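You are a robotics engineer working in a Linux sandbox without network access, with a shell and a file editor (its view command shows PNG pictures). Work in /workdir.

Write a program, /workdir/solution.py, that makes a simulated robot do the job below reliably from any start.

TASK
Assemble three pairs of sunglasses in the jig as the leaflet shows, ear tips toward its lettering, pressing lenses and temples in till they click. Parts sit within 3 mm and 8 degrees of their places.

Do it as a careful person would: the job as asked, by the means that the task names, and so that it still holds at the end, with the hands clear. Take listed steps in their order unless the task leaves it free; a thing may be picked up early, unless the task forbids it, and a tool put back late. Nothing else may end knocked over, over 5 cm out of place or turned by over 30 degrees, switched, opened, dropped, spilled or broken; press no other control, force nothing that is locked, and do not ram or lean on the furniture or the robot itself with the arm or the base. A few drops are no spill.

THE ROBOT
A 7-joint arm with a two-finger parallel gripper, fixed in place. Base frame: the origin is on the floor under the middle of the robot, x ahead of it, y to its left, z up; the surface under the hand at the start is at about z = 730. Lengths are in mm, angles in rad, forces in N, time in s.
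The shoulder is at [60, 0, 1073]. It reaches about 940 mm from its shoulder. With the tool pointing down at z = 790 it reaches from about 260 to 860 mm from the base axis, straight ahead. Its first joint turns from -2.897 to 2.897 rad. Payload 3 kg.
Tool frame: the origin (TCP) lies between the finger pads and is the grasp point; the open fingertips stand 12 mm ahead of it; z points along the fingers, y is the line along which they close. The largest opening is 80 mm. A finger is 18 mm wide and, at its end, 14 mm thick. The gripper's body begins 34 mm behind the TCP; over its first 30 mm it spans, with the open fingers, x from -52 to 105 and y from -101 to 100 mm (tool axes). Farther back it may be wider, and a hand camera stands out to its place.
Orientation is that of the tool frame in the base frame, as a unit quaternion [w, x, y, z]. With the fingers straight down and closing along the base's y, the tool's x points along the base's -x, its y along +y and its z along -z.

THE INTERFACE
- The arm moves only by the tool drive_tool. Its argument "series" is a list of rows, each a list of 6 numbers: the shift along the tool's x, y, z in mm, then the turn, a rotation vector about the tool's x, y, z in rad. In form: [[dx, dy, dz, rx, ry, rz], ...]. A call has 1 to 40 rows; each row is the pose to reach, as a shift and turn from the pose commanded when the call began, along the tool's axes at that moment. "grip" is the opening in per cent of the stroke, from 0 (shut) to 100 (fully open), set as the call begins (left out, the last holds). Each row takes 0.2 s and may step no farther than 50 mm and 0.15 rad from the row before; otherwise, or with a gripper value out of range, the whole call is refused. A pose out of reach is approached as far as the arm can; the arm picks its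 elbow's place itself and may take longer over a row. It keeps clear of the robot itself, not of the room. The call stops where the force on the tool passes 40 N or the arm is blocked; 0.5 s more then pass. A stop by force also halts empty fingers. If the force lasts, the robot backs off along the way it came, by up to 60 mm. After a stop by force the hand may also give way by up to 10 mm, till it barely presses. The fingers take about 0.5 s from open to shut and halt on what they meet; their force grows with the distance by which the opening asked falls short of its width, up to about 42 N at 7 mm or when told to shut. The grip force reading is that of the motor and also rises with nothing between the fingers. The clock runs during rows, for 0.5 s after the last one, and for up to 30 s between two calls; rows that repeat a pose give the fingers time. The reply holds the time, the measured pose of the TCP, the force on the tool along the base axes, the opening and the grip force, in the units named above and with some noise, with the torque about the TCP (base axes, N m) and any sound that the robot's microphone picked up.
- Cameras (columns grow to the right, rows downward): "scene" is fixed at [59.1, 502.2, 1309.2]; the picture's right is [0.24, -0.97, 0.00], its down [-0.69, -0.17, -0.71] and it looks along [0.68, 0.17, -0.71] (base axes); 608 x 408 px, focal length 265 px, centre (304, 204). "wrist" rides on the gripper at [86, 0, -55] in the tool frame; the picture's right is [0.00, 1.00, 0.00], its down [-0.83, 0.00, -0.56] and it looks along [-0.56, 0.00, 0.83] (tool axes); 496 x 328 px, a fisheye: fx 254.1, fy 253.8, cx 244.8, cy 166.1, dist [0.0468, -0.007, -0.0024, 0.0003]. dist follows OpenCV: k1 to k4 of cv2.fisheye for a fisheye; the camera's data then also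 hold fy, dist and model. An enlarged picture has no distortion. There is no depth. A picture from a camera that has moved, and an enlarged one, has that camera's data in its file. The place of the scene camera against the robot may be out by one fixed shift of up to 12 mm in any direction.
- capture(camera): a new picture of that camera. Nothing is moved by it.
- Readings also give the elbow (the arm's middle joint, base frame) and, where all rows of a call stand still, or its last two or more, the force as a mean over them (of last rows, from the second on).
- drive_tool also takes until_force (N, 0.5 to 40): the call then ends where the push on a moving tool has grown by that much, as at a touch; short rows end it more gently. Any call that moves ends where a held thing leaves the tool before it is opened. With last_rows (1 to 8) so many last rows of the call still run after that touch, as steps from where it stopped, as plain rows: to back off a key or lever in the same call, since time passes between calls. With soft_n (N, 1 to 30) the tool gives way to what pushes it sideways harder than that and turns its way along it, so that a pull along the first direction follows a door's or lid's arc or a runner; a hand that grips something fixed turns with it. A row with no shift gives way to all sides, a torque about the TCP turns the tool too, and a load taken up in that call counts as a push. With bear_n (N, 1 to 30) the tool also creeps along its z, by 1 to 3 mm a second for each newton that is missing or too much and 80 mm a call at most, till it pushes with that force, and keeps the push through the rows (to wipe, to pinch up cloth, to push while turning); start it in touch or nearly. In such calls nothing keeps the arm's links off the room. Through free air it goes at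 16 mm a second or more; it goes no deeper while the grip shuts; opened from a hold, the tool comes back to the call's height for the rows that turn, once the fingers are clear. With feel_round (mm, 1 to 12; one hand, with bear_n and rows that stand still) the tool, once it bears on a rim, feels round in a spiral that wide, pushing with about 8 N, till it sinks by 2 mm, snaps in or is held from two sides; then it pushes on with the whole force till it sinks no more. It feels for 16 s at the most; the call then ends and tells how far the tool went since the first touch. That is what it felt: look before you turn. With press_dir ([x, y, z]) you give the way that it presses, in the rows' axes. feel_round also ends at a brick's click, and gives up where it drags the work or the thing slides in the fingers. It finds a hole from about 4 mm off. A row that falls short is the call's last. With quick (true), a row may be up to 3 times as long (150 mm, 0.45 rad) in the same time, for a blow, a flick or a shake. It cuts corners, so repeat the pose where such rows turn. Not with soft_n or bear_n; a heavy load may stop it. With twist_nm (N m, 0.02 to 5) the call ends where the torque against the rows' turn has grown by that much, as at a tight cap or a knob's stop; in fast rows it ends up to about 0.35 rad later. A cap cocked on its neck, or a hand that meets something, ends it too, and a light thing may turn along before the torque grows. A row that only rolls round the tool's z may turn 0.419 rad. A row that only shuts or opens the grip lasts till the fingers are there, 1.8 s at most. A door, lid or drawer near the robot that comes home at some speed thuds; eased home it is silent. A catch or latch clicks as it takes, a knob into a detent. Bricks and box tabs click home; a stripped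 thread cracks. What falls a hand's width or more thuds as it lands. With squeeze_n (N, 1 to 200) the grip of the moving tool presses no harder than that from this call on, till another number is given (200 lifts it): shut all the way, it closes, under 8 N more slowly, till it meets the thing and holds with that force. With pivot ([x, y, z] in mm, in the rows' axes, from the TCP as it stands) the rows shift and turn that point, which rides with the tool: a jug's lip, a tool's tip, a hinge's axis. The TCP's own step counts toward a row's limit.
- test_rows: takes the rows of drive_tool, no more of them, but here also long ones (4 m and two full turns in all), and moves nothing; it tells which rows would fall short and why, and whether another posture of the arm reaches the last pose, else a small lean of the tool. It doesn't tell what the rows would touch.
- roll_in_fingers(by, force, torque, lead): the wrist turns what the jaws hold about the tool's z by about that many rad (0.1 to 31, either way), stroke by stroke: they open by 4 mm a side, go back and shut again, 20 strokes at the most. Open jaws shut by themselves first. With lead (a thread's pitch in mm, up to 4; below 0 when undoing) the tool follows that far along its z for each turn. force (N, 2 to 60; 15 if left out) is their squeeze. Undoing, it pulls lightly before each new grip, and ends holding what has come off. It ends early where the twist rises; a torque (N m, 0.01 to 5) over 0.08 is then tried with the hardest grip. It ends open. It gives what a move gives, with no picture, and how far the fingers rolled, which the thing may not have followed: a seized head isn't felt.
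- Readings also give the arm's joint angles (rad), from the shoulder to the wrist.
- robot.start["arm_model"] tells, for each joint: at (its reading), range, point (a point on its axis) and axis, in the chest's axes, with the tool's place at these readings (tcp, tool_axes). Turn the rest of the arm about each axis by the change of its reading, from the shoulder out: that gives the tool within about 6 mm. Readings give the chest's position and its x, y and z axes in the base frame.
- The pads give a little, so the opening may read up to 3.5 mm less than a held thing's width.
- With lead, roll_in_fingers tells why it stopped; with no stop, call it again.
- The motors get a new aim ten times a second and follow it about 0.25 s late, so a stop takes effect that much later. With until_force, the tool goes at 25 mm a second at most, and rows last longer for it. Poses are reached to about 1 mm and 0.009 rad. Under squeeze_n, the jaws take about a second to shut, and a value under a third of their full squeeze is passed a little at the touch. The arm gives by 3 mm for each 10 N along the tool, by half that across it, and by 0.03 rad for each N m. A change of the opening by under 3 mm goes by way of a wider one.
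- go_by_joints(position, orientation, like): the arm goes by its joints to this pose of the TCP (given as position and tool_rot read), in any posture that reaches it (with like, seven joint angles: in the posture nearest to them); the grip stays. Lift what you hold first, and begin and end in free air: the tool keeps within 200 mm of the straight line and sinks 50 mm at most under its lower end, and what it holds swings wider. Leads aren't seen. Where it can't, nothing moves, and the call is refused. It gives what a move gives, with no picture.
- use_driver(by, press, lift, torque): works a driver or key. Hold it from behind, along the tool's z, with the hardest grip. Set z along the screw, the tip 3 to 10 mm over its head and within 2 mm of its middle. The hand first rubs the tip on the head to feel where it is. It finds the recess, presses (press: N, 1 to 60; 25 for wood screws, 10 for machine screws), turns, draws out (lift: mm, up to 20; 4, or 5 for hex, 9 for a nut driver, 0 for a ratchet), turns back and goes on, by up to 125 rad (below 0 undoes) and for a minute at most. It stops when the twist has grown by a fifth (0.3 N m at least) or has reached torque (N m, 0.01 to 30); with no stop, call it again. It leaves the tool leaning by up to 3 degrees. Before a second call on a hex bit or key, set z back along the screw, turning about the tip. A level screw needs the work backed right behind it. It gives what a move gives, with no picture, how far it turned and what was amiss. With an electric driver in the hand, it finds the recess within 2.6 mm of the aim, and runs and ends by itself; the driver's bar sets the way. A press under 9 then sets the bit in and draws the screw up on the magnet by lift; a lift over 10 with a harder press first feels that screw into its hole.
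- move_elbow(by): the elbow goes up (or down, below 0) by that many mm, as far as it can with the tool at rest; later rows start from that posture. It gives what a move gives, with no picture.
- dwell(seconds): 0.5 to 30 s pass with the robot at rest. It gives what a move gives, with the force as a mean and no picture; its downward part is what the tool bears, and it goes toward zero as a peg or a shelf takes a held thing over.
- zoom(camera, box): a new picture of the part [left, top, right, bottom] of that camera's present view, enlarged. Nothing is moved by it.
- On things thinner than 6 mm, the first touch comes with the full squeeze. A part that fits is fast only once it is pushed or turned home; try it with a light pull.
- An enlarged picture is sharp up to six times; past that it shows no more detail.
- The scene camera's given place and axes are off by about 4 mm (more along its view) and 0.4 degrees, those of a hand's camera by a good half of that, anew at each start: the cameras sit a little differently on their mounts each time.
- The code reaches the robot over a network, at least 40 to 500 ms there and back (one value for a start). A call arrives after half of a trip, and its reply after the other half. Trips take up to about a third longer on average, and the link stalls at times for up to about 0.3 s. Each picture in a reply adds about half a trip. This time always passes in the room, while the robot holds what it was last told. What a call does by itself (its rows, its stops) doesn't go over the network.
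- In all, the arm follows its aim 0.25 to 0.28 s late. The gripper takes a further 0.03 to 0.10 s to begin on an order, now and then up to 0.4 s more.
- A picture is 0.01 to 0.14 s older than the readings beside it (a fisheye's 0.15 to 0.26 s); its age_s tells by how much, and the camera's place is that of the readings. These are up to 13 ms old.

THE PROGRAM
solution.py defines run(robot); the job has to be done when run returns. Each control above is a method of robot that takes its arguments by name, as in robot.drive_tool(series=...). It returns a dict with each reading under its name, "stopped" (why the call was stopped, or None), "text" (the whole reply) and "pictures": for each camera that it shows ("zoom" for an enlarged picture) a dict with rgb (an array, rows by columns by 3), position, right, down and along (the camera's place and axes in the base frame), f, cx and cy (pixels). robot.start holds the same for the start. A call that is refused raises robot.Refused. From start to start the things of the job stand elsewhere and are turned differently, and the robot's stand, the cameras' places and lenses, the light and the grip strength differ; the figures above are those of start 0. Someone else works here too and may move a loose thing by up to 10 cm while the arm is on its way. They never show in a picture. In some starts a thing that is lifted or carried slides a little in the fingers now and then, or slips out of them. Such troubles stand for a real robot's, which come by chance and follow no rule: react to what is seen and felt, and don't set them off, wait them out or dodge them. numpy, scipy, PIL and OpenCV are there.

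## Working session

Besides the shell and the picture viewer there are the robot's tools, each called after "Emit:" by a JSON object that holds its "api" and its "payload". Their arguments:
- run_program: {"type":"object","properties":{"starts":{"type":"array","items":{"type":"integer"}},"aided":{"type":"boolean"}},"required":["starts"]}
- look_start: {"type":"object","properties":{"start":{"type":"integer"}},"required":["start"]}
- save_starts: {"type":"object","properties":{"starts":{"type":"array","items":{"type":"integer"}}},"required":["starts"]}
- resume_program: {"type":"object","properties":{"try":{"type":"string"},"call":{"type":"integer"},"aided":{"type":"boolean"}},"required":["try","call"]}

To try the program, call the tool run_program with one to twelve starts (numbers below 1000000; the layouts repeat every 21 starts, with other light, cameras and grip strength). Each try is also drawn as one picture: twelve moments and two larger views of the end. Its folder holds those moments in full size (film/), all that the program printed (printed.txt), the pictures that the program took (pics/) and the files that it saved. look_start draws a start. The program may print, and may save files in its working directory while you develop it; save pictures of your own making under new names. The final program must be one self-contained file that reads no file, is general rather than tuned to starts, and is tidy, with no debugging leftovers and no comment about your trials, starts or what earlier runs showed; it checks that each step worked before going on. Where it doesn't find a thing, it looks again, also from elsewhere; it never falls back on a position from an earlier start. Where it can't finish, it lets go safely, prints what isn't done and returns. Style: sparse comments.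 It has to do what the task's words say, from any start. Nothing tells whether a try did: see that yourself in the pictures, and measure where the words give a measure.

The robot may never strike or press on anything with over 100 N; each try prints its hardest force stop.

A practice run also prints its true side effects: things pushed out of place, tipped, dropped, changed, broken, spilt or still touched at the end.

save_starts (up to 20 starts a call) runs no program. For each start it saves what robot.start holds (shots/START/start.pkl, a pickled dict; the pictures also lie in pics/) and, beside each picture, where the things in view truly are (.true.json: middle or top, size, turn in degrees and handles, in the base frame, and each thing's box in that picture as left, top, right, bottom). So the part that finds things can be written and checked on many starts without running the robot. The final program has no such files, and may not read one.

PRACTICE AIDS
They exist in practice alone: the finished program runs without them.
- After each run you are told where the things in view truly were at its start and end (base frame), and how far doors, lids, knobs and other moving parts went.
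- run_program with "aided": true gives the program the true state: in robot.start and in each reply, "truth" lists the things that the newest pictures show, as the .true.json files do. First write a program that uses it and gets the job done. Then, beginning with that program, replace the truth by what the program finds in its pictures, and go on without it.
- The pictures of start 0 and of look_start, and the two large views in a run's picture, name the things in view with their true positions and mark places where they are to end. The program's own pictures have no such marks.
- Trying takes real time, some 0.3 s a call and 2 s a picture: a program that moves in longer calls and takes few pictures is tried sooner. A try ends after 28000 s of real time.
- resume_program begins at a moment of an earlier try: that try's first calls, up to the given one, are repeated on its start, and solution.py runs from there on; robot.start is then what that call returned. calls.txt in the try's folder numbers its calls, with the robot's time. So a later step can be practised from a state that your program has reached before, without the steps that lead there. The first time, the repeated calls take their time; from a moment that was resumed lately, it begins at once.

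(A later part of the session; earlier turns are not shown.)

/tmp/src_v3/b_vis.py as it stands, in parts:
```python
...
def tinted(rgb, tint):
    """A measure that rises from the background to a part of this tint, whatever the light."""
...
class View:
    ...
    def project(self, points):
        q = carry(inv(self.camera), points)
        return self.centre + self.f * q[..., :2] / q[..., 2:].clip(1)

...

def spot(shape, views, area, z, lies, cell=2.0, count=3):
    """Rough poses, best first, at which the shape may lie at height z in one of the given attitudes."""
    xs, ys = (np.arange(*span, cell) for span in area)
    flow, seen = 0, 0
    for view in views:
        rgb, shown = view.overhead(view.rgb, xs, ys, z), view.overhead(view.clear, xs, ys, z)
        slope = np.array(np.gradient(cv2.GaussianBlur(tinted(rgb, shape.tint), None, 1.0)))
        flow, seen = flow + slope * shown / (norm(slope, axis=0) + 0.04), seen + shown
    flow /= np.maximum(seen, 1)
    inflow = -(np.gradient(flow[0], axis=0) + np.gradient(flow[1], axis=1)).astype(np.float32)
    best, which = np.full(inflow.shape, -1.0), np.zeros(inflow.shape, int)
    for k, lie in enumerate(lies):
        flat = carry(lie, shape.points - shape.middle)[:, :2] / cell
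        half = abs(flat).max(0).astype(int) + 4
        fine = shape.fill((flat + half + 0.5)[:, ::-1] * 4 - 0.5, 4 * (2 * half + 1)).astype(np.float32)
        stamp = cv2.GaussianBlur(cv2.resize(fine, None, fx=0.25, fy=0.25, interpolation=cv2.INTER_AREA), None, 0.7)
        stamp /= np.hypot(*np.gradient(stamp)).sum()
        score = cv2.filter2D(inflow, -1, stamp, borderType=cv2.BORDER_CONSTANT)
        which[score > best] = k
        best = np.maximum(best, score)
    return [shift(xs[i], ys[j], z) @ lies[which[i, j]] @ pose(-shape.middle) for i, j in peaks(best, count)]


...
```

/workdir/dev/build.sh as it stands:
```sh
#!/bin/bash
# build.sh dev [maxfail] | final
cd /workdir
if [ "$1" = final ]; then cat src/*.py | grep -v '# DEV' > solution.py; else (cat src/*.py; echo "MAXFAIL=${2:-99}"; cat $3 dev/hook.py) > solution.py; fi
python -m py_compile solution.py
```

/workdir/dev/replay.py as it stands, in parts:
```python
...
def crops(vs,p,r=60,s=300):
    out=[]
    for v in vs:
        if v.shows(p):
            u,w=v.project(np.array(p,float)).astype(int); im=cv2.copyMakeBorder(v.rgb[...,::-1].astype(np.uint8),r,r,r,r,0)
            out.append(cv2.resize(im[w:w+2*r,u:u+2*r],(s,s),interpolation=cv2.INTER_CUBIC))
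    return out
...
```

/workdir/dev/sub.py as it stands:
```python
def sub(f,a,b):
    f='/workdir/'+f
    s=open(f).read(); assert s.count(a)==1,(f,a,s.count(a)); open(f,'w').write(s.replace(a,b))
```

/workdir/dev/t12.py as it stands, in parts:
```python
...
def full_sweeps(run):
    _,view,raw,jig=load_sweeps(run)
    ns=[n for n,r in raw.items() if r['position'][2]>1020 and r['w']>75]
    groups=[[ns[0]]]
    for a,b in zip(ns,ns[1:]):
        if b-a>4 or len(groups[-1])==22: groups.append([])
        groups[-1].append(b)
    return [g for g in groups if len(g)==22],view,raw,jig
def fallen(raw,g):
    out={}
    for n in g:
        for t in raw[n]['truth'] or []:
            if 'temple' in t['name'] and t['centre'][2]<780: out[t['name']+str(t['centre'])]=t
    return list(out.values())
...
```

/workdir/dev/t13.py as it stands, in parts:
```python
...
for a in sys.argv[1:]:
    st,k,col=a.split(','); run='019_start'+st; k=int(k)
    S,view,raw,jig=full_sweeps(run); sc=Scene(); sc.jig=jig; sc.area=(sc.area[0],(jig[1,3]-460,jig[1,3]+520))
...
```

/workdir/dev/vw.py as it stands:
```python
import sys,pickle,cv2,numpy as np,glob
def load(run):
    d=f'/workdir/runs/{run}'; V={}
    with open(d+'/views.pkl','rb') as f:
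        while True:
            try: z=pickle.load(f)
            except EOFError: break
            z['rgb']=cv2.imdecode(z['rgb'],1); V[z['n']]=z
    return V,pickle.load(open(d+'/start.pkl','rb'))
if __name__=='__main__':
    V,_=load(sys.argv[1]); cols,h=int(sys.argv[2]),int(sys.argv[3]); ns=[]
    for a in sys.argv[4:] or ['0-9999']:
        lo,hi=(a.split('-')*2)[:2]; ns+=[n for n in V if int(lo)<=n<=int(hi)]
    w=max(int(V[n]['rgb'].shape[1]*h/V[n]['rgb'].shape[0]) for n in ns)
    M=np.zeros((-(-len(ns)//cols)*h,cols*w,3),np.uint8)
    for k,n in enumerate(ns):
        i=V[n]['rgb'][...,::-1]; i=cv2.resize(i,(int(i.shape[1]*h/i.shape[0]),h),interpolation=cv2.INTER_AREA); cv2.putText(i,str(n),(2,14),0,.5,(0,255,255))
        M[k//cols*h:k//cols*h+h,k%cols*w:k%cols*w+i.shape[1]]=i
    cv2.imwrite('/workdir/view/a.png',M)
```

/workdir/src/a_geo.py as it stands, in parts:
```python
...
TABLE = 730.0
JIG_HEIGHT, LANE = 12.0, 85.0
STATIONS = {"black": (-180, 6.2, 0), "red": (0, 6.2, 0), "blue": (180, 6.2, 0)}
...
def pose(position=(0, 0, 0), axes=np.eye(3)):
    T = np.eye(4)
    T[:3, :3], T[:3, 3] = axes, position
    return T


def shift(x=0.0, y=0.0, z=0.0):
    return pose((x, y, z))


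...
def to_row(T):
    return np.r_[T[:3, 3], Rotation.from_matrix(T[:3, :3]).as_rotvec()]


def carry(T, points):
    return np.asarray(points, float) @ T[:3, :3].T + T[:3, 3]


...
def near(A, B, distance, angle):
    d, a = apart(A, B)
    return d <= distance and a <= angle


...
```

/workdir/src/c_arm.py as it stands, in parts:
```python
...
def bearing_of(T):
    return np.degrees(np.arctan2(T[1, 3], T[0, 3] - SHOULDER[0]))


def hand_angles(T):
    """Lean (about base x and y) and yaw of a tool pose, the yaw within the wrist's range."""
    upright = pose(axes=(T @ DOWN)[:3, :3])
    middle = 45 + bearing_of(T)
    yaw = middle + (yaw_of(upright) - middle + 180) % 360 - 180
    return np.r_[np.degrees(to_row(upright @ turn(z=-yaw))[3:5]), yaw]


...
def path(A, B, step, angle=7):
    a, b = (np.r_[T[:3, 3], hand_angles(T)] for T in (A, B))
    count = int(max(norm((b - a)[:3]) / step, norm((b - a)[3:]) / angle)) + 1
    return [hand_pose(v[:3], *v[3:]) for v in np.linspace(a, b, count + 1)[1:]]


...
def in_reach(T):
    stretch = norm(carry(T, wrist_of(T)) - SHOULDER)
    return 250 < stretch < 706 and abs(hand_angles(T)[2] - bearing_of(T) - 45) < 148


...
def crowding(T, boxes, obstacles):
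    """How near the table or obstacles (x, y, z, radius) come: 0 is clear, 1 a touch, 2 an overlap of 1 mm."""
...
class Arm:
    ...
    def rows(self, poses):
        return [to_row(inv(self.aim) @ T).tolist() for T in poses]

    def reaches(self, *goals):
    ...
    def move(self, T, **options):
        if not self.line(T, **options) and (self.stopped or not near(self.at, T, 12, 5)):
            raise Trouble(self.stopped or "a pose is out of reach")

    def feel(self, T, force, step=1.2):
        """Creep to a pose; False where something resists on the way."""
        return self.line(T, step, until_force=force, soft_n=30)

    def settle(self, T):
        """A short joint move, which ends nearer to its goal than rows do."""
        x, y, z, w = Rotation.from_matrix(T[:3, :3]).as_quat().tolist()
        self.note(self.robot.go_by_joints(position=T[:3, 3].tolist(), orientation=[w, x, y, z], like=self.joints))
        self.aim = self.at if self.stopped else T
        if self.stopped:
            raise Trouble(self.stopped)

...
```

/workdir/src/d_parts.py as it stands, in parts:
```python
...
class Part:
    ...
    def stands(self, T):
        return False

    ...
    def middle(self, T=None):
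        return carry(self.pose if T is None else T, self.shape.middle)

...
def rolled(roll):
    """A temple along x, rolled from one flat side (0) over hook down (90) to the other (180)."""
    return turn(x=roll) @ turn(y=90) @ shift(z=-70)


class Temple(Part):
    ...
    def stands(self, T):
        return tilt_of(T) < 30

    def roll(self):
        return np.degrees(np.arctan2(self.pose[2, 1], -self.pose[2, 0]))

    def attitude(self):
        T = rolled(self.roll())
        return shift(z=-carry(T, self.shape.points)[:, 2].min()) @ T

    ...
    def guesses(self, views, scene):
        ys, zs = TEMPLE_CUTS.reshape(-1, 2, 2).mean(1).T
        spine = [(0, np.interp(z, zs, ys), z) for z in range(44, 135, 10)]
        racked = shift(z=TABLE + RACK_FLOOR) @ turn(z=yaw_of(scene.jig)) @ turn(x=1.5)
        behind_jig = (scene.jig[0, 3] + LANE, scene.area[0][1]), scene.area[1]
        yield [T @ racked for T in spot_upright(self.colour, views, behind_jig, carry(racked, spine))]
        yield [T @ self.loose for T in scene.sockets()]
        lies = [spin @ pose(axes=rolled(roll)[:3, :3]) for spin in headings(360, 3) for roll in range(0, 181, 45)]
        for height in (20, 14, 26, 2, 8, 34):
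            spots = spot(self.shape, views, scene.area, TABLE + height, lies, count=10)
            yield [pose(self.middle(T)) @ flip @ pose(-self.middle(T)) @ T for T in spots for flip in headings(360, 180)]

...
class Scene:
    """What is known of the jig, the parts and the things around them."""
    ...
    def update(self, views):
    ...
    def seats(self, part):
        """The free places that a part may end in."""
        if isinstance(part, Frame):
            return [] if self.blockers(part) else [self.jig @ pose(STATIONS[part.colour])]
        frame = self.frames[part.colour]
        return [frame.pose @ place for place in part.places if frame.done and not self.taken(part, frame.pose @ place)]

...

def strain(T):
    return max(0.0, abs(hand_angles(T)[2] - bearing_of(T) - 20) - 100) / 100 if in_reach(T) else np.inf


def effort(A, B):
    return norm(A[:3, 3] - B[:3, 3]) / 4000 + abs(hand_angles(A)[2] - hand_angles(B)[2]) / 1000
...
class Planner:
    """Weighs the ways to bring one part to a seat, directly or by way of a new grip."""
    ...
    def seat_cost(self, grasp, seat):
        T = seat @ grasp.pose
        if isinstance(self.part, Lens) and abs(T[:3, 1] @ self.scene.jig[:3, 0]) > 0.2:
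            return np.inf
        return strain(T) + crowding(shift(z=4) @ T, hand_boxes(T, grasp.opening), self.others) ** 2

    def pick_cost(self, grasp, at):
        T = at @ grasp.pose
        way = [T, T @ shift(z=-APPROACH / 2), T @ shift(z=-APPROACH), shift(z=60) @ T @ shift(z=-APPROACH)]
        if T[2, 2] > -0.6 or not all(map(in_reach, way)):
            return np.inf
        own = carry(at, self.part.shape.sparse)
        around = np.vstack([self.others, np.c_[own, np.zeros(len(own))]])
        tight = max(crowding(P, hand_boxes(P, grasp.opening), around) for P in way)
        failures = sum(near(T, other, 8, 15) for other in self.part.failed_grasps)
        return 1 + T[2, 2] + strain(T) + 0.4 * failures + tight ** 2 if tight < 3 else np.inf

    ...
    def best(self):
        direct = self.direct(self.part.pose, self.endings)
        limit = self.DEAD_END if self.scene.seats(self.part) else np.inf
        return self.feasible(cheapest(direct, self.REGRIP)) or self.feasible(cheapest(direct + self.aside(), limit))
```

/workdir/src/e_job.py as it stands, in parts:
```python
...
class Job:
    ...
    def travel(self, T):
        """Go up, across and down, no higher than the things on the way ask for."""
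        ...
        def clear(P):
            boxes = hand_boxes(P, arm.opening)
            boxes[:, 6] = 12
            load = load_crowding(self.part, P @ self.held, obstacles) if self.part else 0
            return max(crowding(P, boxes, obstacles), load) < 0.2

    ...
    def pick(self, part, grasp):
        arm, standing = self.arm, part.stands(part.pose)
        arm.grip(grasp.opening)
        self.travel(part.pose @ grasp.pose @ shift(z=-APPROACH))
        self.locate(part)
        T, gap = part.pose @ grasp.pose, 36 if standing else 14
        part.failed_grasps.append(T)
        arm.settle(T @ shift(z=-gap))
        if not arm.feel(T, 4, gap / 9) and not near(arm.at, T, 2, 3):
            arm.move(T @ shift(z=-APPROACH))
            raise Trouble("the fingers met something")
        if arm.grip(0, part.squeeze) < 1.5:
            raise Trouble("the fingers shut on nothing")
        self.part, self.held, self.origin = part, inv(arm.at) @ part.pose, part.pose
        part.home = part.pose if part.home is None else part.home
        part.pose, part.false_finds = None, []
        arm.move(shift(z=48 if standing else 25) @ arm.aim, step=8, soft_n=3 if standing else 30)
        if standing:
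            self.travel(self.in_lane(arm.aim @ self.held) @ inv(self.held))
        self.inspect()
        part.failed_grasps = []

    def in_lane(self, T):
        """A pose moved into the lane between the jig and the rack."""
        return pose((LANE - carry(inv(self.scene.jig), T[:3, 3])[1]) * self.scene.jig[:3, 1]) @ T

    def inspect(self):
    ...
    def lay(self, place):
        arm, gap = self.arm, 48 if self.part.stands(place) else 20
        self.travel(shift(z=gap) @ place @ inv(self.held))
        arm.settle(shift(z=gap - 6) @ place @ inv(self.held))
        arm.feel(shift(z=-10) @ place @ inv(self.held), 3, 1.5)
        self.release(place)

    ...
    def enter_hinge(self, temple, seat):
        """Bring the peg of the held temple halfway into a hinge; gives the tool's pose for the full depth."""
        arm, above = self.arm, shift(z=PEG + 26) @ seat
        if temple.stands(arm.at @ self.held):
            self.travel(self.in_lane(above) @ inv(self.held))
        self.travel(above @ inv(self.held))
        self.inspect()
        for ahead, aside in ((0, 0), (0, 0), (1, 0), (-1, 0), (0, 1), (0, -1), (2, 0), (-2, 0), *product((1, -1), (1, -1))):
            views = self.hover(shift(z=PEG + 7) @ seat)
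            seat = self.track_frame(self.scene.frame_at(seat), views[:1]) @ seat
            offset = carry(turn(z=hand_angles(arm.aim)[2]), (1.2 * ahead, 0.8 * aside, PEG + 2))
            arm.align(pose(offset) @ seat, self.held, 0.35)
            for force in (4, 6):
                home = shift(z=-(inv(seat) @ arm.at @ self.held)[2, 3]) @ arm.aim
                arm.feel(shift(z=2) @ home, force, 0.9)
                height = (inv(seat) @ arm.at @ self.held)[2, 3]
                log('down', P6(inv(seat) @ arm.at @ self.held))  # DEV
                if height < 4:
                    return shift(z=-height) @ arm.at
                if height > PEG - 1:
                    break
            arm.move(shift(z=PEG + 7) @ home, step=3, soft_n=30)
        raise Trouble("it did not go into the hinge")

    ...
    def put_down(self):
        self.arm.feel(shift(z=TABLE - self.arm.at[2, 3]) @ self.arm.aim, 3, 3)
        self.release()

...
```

```bash
cd /workdir; cat > dev/tr.sh <<'E'
#!/bin/bash
# tr.sh RUN FROM-pattern lines
awk "/$2/{f=1} f" /workdir/runs/$1/trace.txt | grep "^#\|fall short" | grep -v "confirm\|in hand\|# frame\|0.48 False\|# down" | tr -d '[](),' | sed 's/  */ /g;s/-0.0 /0 /g;s/\.0 / /g' | cut -c1-140 | uniq | head -${3:-40}
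E
chmod +x dev/tr.sh; cat > dev/moved.py <<'E'
import sys; sys.path.insert(0,'/workdir/dev')
from vw import load
import numpy as np
raw,_=load(sys.argv[1]); last={}
for n,r in raw.items():
    if n<int(sys.argv[3]): continue
    for t in r['truth'] or []:
        if sys.argv[2] in t['name']:
            v=np.r_[t['centre'],t['yaw'],t['tilt']]; L=last.setdefault(t['name'],[])
            if all(abs(v-o).max()>1.5 for o in L[-2:]): L.append(v); print(n,t['name'],v.astype(int))
E
python dev/moved.py 020_start10 frame 600; dev/tr.sh 020_start10 "INJECT black temple" 30
```

```text
601 black frame front [660 405 748 -90   0]
601 red frame front [660 225 748 -90   0]
601 blue frame front [661  45 748 -90   0]
1477 black frame front [728 403 796 -90   0]
1484 black frame front [675 268 791  90   3]
1484 red frame front [649 227 748 -81   0]
1488 black frame front [674 269 772  90   3]
1505 black frame front [664 404 752 -90  10]
# INJECT black temple 730 335.9 901.2 -179.91 14.7 179.78
# TROUBLE black temple practice drop
# search black temple 0.87 728.79 312.83 742.02 -94.42 -1.29 84.6
# plan black temple 1.23 0 11.71 86.01 90 50 -180 -4. -34. 176. 669.5 336.15 747.99 89.96 0 0 False
# locate 0.98 0.46 -0.01 0.56 -0.07 0.01 0.01
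# locate 0.99 0.06 0 0 -0.01 -0.1 -0.0
# plan black temple 0.55 0 -9 120 -90 15 -180 0. 18. 180. 669.34 336.58 747.99 -90.03 0 0 True
# locate 1 -0.25 0.02 0 0.02 0.04 -0.04
# TROUBLE black temple a pose is out of reach
795 would fall short: row 10 11 row 10: joint 7 at its end 1 is at the shoulder; short by 10 mm and 1.012 rad; another posture of the arm re
796 would fall short: row 10 11 row 10: joint 2 7 at its end 1 is at the shoulder; short by 10 mm and 0.995 rad; another posture of the arm 
797 would fall short: row 10 11 row 10: joint 7 at its end 1 is at the shoulder; short by 11 mm and 1.082 rad; another posture of the arm re
798 would fall short: row 10 11 row 10: joint 2 7 at its end 1 is at the shoulder; short by 11 mm and 1.047 rad; another posture of the arm 
799 would fall short: row 10 11 row 10: joint 7 at its end 1 is at the shoulder; short by 10 mm and 0.96 rad; another posture of the arm rea
800 would fall short: row 10 11 row 10: joint 7 at its end 1 is at the shoulder; short by 11 mm and 1.03 rad; another posture of the arm rea
801 would fall short: row 10 11 row 10: joint 7 at its end 1 is at the shoulder; short by 9 mm and 0.942 rad; another posture of the arm rea
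802 would fall short: row 10 row 10: joint 7 at its end 1 is at the shoulder; short by 10 mm and 1.012 rad; another posture of the arm reach
803 would fall short: row 10 row 10: joint 2 7 at its end 1 is at the shoulder; short by 10 mm and 0.995 rad; another posture of the arm rea
804 would fall short: row 10 row 10: joint 7 at its end 1 is at the shoulder; short by 11 mm and 1.082 rad; another posture of the arm reach
805 would fall short: row 10 row 10: joint 2 7 at its end 1 is at the shoulder; short by 11 mm and 1.047 rad; another posture of the arm rea
806 would fall short: row 10 row 10: joint 7 at its end 1 is at the shoulder; short by 10 mm and 0.96 rad; another posture of the arm reache
807 would fall short: row 10 row 10: joint 7 at its end 1 is at the shoulder; short by 11 mm and 1.03 rad; another posture of the arm reache
808 would fall short: row 10 row 10: joint 7 at its end 1 is at the shoulder; short by 9 mm and 0.942 rad; another posture of the arm reache
809 would fall short: row 10 row 10: joint 7 at its end 1 is at the shoulder; short by 9 mm and 0.908 rad; another posture of the arm reache
810 would fall short: row 10 row 10: joint 7 at its end 1 is at the shoulder; short by 9 mm and 0.855 rad; another posture of the arm reache
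811 would fall short: row 10 row 10: joint 7 at its end 1 is at the shoulder; short by 8 mm and 0.785 rad; another posture of the arm reache
812 would fall short: row 10 11 row 10: joint 7 at its end 1 is at the shoulder; short by 10 mm and 1.012 rad; another posture of the arm re
813 would fall short: row 10 11 row 10: joint 2 7 at its end 1 is at the shoulder; short by 10 mm and 0.995 rad; another posture of the arm 
814 would fall short: row 10 11 row 10: joint 7 at its end 1 is at the shoulder; short by 11 mm and 1.082 rad; another posture of the arm re
815 would fall short: row 10 11 row 10: joint 2 7 at its end 1 is at the shoulder; short by 11 mm and 1.047 rad; another posture of the arm 
```

```bash
cd /workdir && sed -i 's/grep "^#\\|fall short"/grep "^#"/' dev/tr.sh; grep -B9 -A1 "TROUBLE black temple a pose is out" runs/020_start10/trace.txt | tr -d '[](),' | cut -c1-170; echo; grep -B14 -A12 "^1477 zoom" runs/020_start10/trace.txt | tr -d '[](),' | cut -c1-150 | grep -v "dwell\|zoom"; grep -n heard runs/020_start10/trace.txt | awk -F: '{print $2}' | cut -d' ' -f1 | tr '\n' ' '; grep -n "plan black temple 1.23" -A75 runs/020_start10/trace.txt | grep -A5 "# down" | tr -d '[](),' | cut -c1-150 | tail -9
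```

```text
710 move_ 0 {'by': 300} -> 698.9 335.7 910.7 F 0.0 1.1 -0.2 w 17.9 0.2 t 855.2 el 1178 'out of reach approached as far as the arm ca'
711 dwell 0 {'seconds': 0.5} -> 699.0 335.6 910.6 F 0.3 -0.2 -0.3 w 17.9 0.0 t 856.3 el 1178 
712 zoom
# locate 1.0 -0.25 0.02 0.0 0.02 0.04 -0.04
713 go_by 695.8 335.8 901.6  -> 696.5 336.0 901.8 F 0.4 -0.1 -0.5 w 17.9 0.0 t 857.4 el 1179 
714 drive 0.0 0.0 36.0 10 {'until_force': 4 'soft_n': 30} -> 685.3 335.9 868.1 F 0.5 1.0 0.0 w 17.9 0.0 t 860.0 el 1183 
715 drive -0.0 0.0 0.0 1 {'grip': 0.0 'squeeze_n': 200} -> 685.1 336.0 867.9 F -0.3 0.7 -0.7 w 3.6 24.9 t 861.0 el 1183 
716 drive -14.8 -0.0 -45.7 7 {'soft_n': 3} -> 684.9 336.3 916.2 F -0.3 -0.7 -0.8 w 3.6 24.8 t 863.0 el 1201 
717 drive 66.1 -0.0 -21.4 3  -> 723.0 336.2 914.9 F -1.2 -0.2 0.0 w 3.6 25.3 t 864.2 el 1108 'out of reach approached as far as the arm ca'
# TROUBLE black temple a pose is out of reach
718 drive 0.0 0.0 0.0 1 {'grip': 0.0 'squeeze_n': 200} -> 723.0 336.1 914.9 F 0.0 0.2 -0.1 w 3.6 25.3 t 865.0 el 1108 

# plan black temple 0.8 0.0 -9.0 120.0 -90.0 0.0 180.0   0.  -0. 180. 669.34 336.58 747.99 -90.03 0.0 -0.0 True
1465 drive 0.0 0.0 0.0 1 {'grip': 22.5 'squeeze_n': 200} -> 646.9 -23.2 910.4 F 0.0 0.5 0.8 w 17.5 0.0 t 1676.6 el 1355 
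1466 drive -1.2 -0.0 -4.5 1  -> 646.7 -23.4 914.6 F -0.6 0.6 0.0 w 17.5 0.0 t 1677.4 el 1359 
1467 drive -30.5 331.3 5.9 24  -> 675.5 308.4 914.2 F 0.7 0.2 -0.4 w 17.5 0.1 t 1682.8 el 1284 
1468 drive -4.2 -27.4 0.1 2  -> 679.9 336.3 914.9 F -0.2 -0.2 -0.4 w 17.5 0.0 t 1683.8 el 1264 
# locate 0.96 -0.22 0.03 0.0 0.01 0.02 -0.06
1471 go_by 678.1 335.5 903.3  -> 678.1 335.5 903.4 F -0.8 0.0 -0.5 w 17.5 0.1 t 1686.1 el 1262 
1472 drive 0.0 0.0 36.0 9 {'until_force': 4 'soft_n': 30} -> 678.0 335.9 867.2 F -0.6 0.5 -0.1 w 17.5 0.0 t 1688.5 el 1247 
1473 drive 0.0 0.0 -0.0 1 {'grip': 0.0 'squeeze_n': 200} -> 678.0 336.0 867.3 F -1.1 0.4 0.0 w 3.5 25.1 t 1689.5 el 1247 
1474 drive 0.2 -0.1 -48.0 7 {'soft_n': 3} -> 678.5 335.9 915.3 F -0.8 -0.2 -0.9 w 3.5 25.0 t 1691.5 el 1265 
1475 drive 68.7 0.1 0.2 3  -> 746.4 335.4 915.4 F -0.9 0.3 0.4 w 3.5 25.2 t 1692.7 el 1204 
# in hand 0.87 -0.11 5.42 -9.5 0.01 0.11 3.38
1479 drive -13.6 -0.7 -0.0 24  -> 734.3 336.1 915.5 F 0.1 -0.6 0.4 w 3.5 24.7 t 1701.2 el 1216 
1480 drive 1.1 0.3 0.1 2  -> 731.9 335.2 915.3 F -0.7 -0.6 -0.6 w 3.5 25.4 t 1702.2 el 1217 
1481 drive -0.2 0.0 4.3 1  -> 732.2 335.3 911.1 F 0.6 0.4 -0.9 w 3.5 25.0 t 1703.0 el 1218 
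1482 drive 69.3 -0.0 4.0 3  -> 662.9 336.0 910.8 F -0.8 0.4 -0.9 w 3.5 24.7 t 1704.2 el 1278 
# in hand 0.9 0.45 -0.19 -0.33 0.0 0.09 -0.33
1486 go_by 662.2 337.0 892.4  -> 661.9 336.7 892.3 F -0.1 0.2 0.6 w 3.5 25.0 t 1706.5 el 1273 
285 314 438 467 496 535 570 723 1123 1163 1203 1461 864-# down 0.09 -0.06 1.57 0.1 0.04 -0.06
865-700 drive 0.0 0.0 0.0 1 {'grip': 15.2 'squeeze_n': 200} -> 657.6 337.5 835.7 F -0.1 0.0 0.6 w 12.4 0.1 t 839.9 el 1241 
866-701 drive 0.0 0.0 -45.0 4 {'soft_n': 30} -> 623.5 336.9 864.9 F -0.2 -0.5 0.2 w 12.4 0.0 t 841.3 el 1267 
867-702 dwell 0 {'seconds': 0.5} -> 623.4 337.4 865.0 F -0.2 -1.0 -0.4 w 12.4 0.0 t 842.4 el 1263 
868-703 zoom
869-# locate 0.99 0.06 0.0 -0.0 -0.01 -0.1 -0.0
```

```bash
cd /workdir; dev/tr.sh 020_start15 "INJECT blue temple" 18;  python dev/moved.py 020_start15 "blue temple" 1150 | awk '$6<790||$7<790' | head -8; echo; dev/tr.sh 020_start18 "INJECT blue temple" 5; dev/tr.sh 020_start6 "INJECT black temple" 5;  grep -c "fall short" runs/020*/trace.txt; grep -B12 -A3 "passed\|passe'" runs/020_start12/trace.txt | tr -d '[](),' | cut -c1-170 | grep -v "dwell\|zoom"
```

```text
# INJECT blue temple 684.2 -122.9 901.5 -179.66 13.9 179.93
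# TROUBLE blue temple practice drop
# search blue temple 0.83 699.15 -122.02 760.63 -92.22 0.31 92.23
# plan blue temple 3.3 -0.05 8.8 72 90.31 -90 0 -0. -2. -2. 473.28 -43.81 754.49 -135.01 0.31 90 False
# locate 0.98 0.14 0 -0.24 -0.04 -0.01 0.0
# locate 0.32 0 -1.67 0.74 0 0 -0.04
# TROUBLE blue temple it is not where it was
# search blue temple 0.79 473.91 -42.18 735.2 -134.5 0.62 82.26
# plan blue temple 2.75 -0.1 8.8 72 90.63 -90 0 5. 6. -44. 473.28 -43.81 754.5 -135.01 0.63 90 False
# locate 0.97 0.41 0 -0.54 0 -0.05 -0.0
# locate 0.33 0 -2.85 1.19 0 0 -0.36
# TROUBLE blue temple it is not where it was
# search blue temple 0.8 473.73 -42.6 735.96 -134.64 0.74 82.61
# plan blue temple 2.75 -0.12 8.8 72 90.75 -90 0 5. 5. -45. 473.28 -43.81 754.5 -135.01 0.75 90 False
# locate 0.97 -0.03 0 -0.38 0 0.02 0.0
# locate 0.32 0 -1.99 1.14 0 0 -0.57
# TROUBLE blue temple it is not where it was
# search blue temple 0.8 473.36 -43.03 735.95 -134.81 1.03 82.74
1152 blue temple [729 207 853 -89   2]
1152 blue temple [816  88 804 -89   2]
1158 blue temple [660  14 850 -90   1]
1162 blue temple [658  14 832 -90   0]
1162 blue temple [816  88 804 -89   2]
1176 blue temple [658  14 817 -90   0]
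1183 blue temple [725  87 853 -89   2]
1197 blue temple [ 631 -120  747  -92   92]

# INJECT blue temple 755.3 288.8 899.5 179.97 16.21 179.76
# TROUBLE blue temple practice drop
# search blue temple 0.87 758.58 289.92 747.45 -87.98 -0.14 81.71
# TROUBLE blue temple no way to grasp it
# plan blue temple 0.12 0 -9 120 -90 15 -180 0. -17. 1. 669.79 114.39 747.99 -89.95 0 0 True
# INJECT black temple 703.8 336.8 901.2 -179.75 15.51 -179.85
# TROUBLE black temple practice drop
# search black temple 0.67 775.77 454.97 745.6 0.05 -38.29 88.23
# search black temple 0.67 773.35 459.55 748.29 0.24 -38.08 90.63
# TROUBLE black temple no way to grasp it
runs/020_start10/trace.txt:84
runs/020_start12/trace.txt:43
runs/020_start13/trace.txt:106
runs/020_start15/trace.txt:21
runs/020_start18/trace.txt:136
runs/020_start6/trace.txt:26
209 go_by 680.9 -66.8 769.1  -> 681.1 -67.2 769.1 F -0.5 0.0 1.5 w 40.4 0.1 t 291.5 el 1257 
210 drive -0.0 0.0 14.0 9 {'until_force': 4 'soft_n': 30} -> 681.3 -66.7 755.4 F -0.3 -0.7 0.3 w 40.4 0.0 t 294.0 el 1252 
211 drive -0.0 -0.0 0.0 1 {'grip': 0.0 'squeeze_n': 25} -> 681.3 -66.7 755.5 F -0.5 -0.4 0.0 w 28.9 21.9 t 295.4 el 1252 
212 drive -0.1 -0.2 -25.0 4 {'soft_n': 30} -> 680.9 -66.7 780.0 F 1.0 0.4 -0.5 w 28.7 22.6 t 296.9 el 1265 
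# in hand 0.88 0.09 -1.05 0.85 -0.21 0.41 -0.04
215 drive -0.0 -0.1 -12.0 1  -> 680.8 -66.3 791.6 F 0.4 -0.4 -1.2 w 28.7 22.5 t 299.4 el 1272 
216 drive 130.1 227.0 -2.4 10  -> 423.1 -114.6 791.7 F -0.4 0.1 0.1 w 28.7 22.2 t 302.1 el 1361 
217 drive 0.0 -0.0 29.2 2  -> 424.2 -116.0 762.4 F 0.2 0.0 0.1 w 28.7 22.3 t 303.2 el 1345 
218 go_by 423.7 -114.4 756.9  -> 424.4 -114.2 757.5 F 0.5 0.1 -0.4 w 28.7 22.5 t 304.1 el 1340 
219 drive 0.0 -0.0 24.0 17 {'until_force': 3 'soft_n': 30} -> 423.4 -114.1 742.3 F 0.8 0.1 -0.7 w 28.7 22.4 t 307.2 el 1330 'stopped in row 13: the force on the tool chan
220 drive -0.0 0.0 0.0 1 {'grip': 47.1 'squeeze_n': 200} -> 423.3 -114.0 742.4 F 0.2 0.1 0.0 w 33.8 0.0 t 308.3 el 1330 'stopped in row 1: the force on the tool passe'
221 drive 0.0 0.0 -45.0 4 {'soft_n': 30} -> 423.5 -114.6 787.3 F -0.4 0.2 0.4 w 33.8 0.0 t 309.8 el 1359 
```

```bash
cd /workdir && python - <<'E'
exec(open('dev/sub.py').read())
P='src/d_parts.py'; J='src/e_job.py'; C='src/c_arm.py'
sub(C,'''        return [to_row(inv(self.aim) @ T).tolist() for T in poses]
''','''        rows = np.array([to_row(inv(self.aim) @ T) for T in poses])
        for before, spin in zip(rows[:, 3:], rows[1:, 3:]):
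            if norm(spin - before) > np.pi:  # past half a turn
                spin *= 1 - 2 * np.pi / norm(spin)
        return rows.tolist()
''')
sub(P,'''def strain(T):
    return max(0.0, abs(hand_angles(T)[2] - bearing_of(T) - 20) - 100) / 100 if in_reach(T) else np.inf


''','')
sub(P,'''        if isinstance(self.part, Lens) and abs(T[:3, 1] @ self.scene.jig[:3, 0]) > 0.2:
            return np.inf
        return strain(T) + crowding(''','''        if not in_reach(T) or isinstance(self.part, Lens) and abs(T[:3, 1] @ self.scene.jig[:3, 0]) > 0.2:
            return np.inf
        return crowding(''')
sub(P,' + strain(T) + 0.4',' + 0.4')
sub(P,'''        T = rolled(self.roll())
''','''        # Set down squarely on its hook, a temple would stay balanced there.
        off_edge = self.roll() % 360 - 90
        T = rolled(90 + np.copysign(max(abs(off_edge), 18), off_edge))
''')
sub(J,'''        arm, gap = self.arm, 48 if self.part.stands(place) else 20
        self.travel(shift(z=gap) @ place @ inv(self.held))
        arm.settle(shift(z=gap - 6) @ place @ inv(self.held))
        arm.feel(shift(z=-10) @ place @ inv(self.held), 3, 1.5)
''','''        arm, T = self.arm, place @ inv(self.held)
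        start, end = (48, 3) if self.part.stands(place) else (20, -10)
        self.travel(shift(z=start) @ T)
        arm.settle(shift(z=start - 6) @ T)
        arm.touch(shift(z=end) @ T, 3, 1.5)
''')
sub(C,'''    def settle(self, T):''','''    def touch(self, T, force, step):
        """Feel toward a pose and ease off what is met, so that the fingers can move freely."""
        if not self.feel(T, force, step):
            self.move(shift(z=0.7) @ self.aim, soft_n=30)

    def settle(self, T):''')
sub(J,'''        if not arm.feel(T, 4, gap / 9) and not near(arm.at, T, 2, 3):
''','''        arm.touch(T, 4, gap / 9)
        if not near(arm.at, T, 2.7, 3):
''')
sub(J,'''        self.arm.feel(shift(z=TABLE''','''        self.arm.touch(shift(z=TABLE''')
sub(J,'''        if standing:
            self.travel(self.in_lane(arm.aim @ self.held) @ inv(self.held))
''','''        self.keep_to_lane(arm.aim @ self.held)
''')
sub(J,'''    def in_lane(self, T):
        """A pose moved into the lane between the jig and the rack."""
        return pose((LANE - carry(inv(self.scene.jig), T[:3, 3])[1]) * self.scene.jig[:3, 1]) @ T
''','''    def keep_to_lane(self, T):
        """Bring a temple from the rack abreast of a pose, in the lane between the jig and the rack."""
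        jig = self.scene.jig
        if self.part.stands(self.origin) and (inv(jig) @ self.origin)[1, 3] > LANE:
            self.travel(pose((LANE - (inv(jig) @ T)[1, 3]) * jig[:3, 1]) @ T @ inv(self.held))
''')
sub(J,'''        if temple.stands(arm.at @ self.held):
            self.travel(self.in_lane(above) @ inv(self.held))
''','''        self.keep_to_lane(above)
''')
sub(J,'arm.feel(shift(z=2) @ home, force, 0.9)','arm.feel(shift(z=3) @ home, force, 0.9)')
sub(J,'if height < 4:','if height < 4.3:')
E
sed -i "s/st,k,col=a.split(','); run='019_start'+st; k=int(k)/run,k,col=a.split(','); k=int(k)/" dev/t13.py
cat > dev/t14.py <<'E'
__name__='x'; exec(open('/workdir/dev/t12.py').read())
import time,warnings; warnings.simplefilter('ignore')
L=[]
def log(*a): L.append(a)
def late_scene(run,k):
    S,view,raw,jig=full_sweeps(run); sc=Scene(); sc.jig=jig; sc.area=(sc.area[0],(jig[1,3]-460,jig[1,3]+520))
    sc.first_views=[view(n) for n in S[0]]; V=[view(n) for n in S[k]]
    for f in sc.frames.values(): f.pose=jig@pose(STATIONS[f.colour]); f.done=True
    for l in sc.lenses: l.pose=sc.seats(l)[0]; l.done=True
    return sc,V,fallen(raw,S[k])
E
cat > /tmp/a.py <<'E'
exec(open('/workdir/dev/t14.py').read())
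ims=[]
for run,k in (('020_start18',-1),('020_start6',-1),('020_start6',4)):
    sc,V,tr=late_scene(run,k); L.clear()
    if k<0:
        for t in sc.temples: t.home=shift(820,0,736)
    sc.update(V); print([(t['centre'],t['tilt']) for t in tr]); print([l[1:] for l in L if l[1]=='black temple'][-3:])
    c=np.array(tr[0]['centre']); vs=sorted(V,key=lambda v:norm(v.project(c)-248)); ims+=crops(vs[:1],c,110,330)
    for p in sc.temples:
        if p.pose is not None and not p.stands(p.pose):
            b=Planner(sc,p,lambda *a:True).best(); print('   ',p.name,np.round(p.middle()),b and (round(b.cost,1),np.round(b.grasp.pose[:3,3]),np.round(hand_angles(p.pose@b.grasp.pose)),np.round(hand_angles(b.goal@b.grasp.pose)),np.round(b.goal[:3,3])))
c=np.array([773,390,746.]); ims+=crops(sorted(V,key=lambda v:norm(v.project(c)-248))[:1],c,110,330)
cv2.imwrite('view/a.png',np.hstack(ims))
E
export OMP_NUM_THREADS=1 OPENBLAS_NUM_THREADS=1; python /tmp/a.py | sed 's/array//g;s/np.float64//g'
```

```text
[([688.0, 287.0, 747.0], 81)]
[('black temple', 0.95, ([668.49, 474.3, 746.16], [-89.42, 0.06, -0.31])), ('black temple', 0.87, ([668.47, 337.0, 746.77], [-90.53, -0.08, -0.2]))]
    blue temple [687. 288. 758.] ((3.1), ([-0.,  9., 33.]), ([ -0.,   8., 182.]), ([ 18.,   0., 180.]), ([494., 225., 754.]))
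[([661.0, 348.0, 742.0], 87)]
[('black temple', 0.59, ([778.44, 436.5, 742.37], [-0.62, -32.64, 85.54])), ('black temple', 0.59, ([778.44, 436.5, 742.37], [-0.62, -32.64, 85.54])), ('black temple', 0.59, ([778.44, 436.5, 742.37], [-0.62, -32.64, 85.54]))]
    black temple [775. 365. 747.] ((20.1), ([ 7., 11., 82.]), ([21., -1., 87.]), ([-18.,  18., 225.]), ([374., 296., 752.]))
[([661.0, 348.0, 742.0], 87)]
[('black temple', 0.75, ([775.39, 15.67, 743.08], [179.58, 37.67, 86.93])), ('black temple', 0.75, ([775.39, 15.67, 743.08], [179.58, 37.67, 86.93])), ('black temple', 0.75, ([775.39, 15.67, 743.08], [179.58, 37.67, 86.93]))]
    black temple [774.  88. 746.] ((2.6), ([-5.,  7., 33.]), ([ 2.,  0., 91.]), ([-0.,  0., 90.]), ([423.,  35., 750.]))
```

View /workdir/view/a.png

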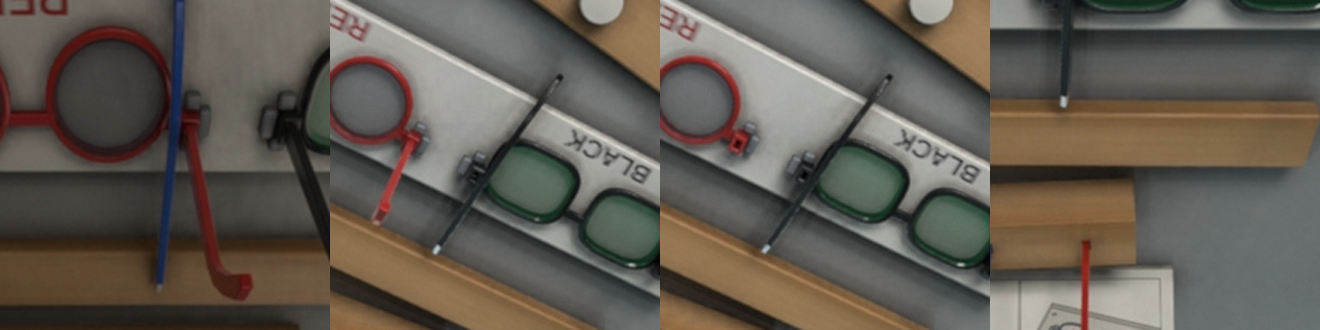

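```bash
cd /workdir && python - <<'E'
exec(open('dev/sub.py').read())
P='src/d_parts.py'; B='src/b_vis.py'
sub(B,'''def spot(shape, views, area, z, lies, cell=2.0, count=3):
    """Rough poses, best first, at which the shape may lie at height z in one of the given attitudes."""
    xs, ys = (np.arange(*span, cell) for span in area)
    flow, seen = 0, 0
''','''def convergence(tint, views, xs, ys, z):
    """A level map that is high just inside the edges of things of a tint, and low just outside."""
    flow, seen = 0, 0
''')
sub(B,'tinted(rgb, shape.tint), None, 1.0','tinted(rgb, tint), None, 1.0')
sub(B,'''    inflow = -(np.gradient(flow[0], axis=0) + np.gradient(flow[1], axis=1)).astype(np.float32)
''','''    return -(np.gradient(flow[0], axis=0) + np.gradient(flow[1], axis=1)).astype(np.float32)


def spot(shape, views, area, z, lies, cell=2.0, count=3, before=None):
    """Rough poses, best first, at which the shape may lie at height z and did not lie before."""
    xs, ys = (np.arange(*span, cell) for span in area)
    inflow = convergence(shape.tint, views, xs, ys, z)
    if before:
        inflow -= convergence(shape.tint, before, xs, ys, z)
''')
sub(P,'''        for height in (20, 14, 26, 2, 8, 34):
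            spots = spot(self.shape, views, scene.area, TABLE + height, lies, count=10)
''','''        before = None if views is scene.first_views else scene.first_views
        for height in (20, 14, 26, 2, 8, 34):
            spots = spot(self.shape, views, scene.area, TABLE + height, lies, count=10, before=before)
''')
E
export OMP_NUM_THREADS=1 OPENBLAS_NUM_THREADS=1; python dev/t13.py 020_start6,4,black 020_start6,-1,black 019_start3,1,black > /tmp/a.txt 2>&1 & python dev/t13.py 019_start4,2,black 019_start6,1,black 020_start18,-1,blue | sed 's/array//g;s/np.float64//g'; wait; sed 's/array//g;s/np.float64//g' /tmp/a.txt; python dev/moved.py 020_start6 batten 0
```

```text
019_start4,2,black [0.48, 0.48, 0.48, 0.89] 12 s (([658., 316., 746.]), 90, 82) [([657.0, 316.0, 745.0], 82)]
    ((0.9), ([-0., 12., 73.]), ([ -2., -32., 176.]), ([ -0., -50.,  -0.]), ([669., 337., 748.])) 0 s
019_start6,1,black [0.48, 0.48, 0.48, 0.8] 13 s (([658., 356., 748.]), 21, 90) [([658.0, 356.0, 747.0], 90)]
    ((2.5), ([-8.,  3., 59.]), ([ 0., -0., 47.]), ([ 0., -0., 90.]), ([423.,  55., 741.])) 5 s
020_start18,-1,blue [0.48, 0.48, 0.48, 0.86] 15 s (([690., 288., 747.]), 90, 82) [([688.0, 287.0, 747.0], 81)]
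    ((0.9), ([-0., 12., 73.]), ([  1., -32., 182.]), ([  0., -50.,   0.]), ([669., 294., 748.])) 0 s
020_start6,4,black [0.48, 0.48, 0.48, 0.68, 0.69, 0.69, 0.69, 0.69, 0.69] 70 s (([661., 348., 741.]), 74, 87) [([661.0, 348.0, 742.0], 87)]
    ((1.0), ([ 0., 12., 86.]), ([ 10., -38., 169.]), ([  0., -50.,   0.]), ([668., 337., 748.])) 1 s
020_start6,-1,black [0.48, 0.48, 0.48, 0.66, 0.66, 0.67, 0.67, 0.67, 0.67] 74 s (([662., 348., 741.]), 74, 87) [([661.0, 348.0, 742.0], 87)]
    ((1.0), ([ 0., 12., 86.]), ([ 10., -38., 170.]), ([  0., -50.,   0.]), ([668., 337., 748.])) 1 s
019_start3,1,black [0.48, 0.48, 0.48, 0.79] 15 s (([656., 397., 742.]), 89, 88) [([656.0, 397.0, 742.0], 88)]
    ((0.9), ([-0., 12., 73.]), ([  2., -38., 182.]), ([ -0., -50.,  -0.]), ([669., 424., 748.])) 1 s
36 beech batten [755 225 737 -90   0]
118 beech batten [757 225 737 -90   0]
```

```bash
cd /workdir; dev/build.sh dev 16 dev/injr.py
```

```text
(no output)
```

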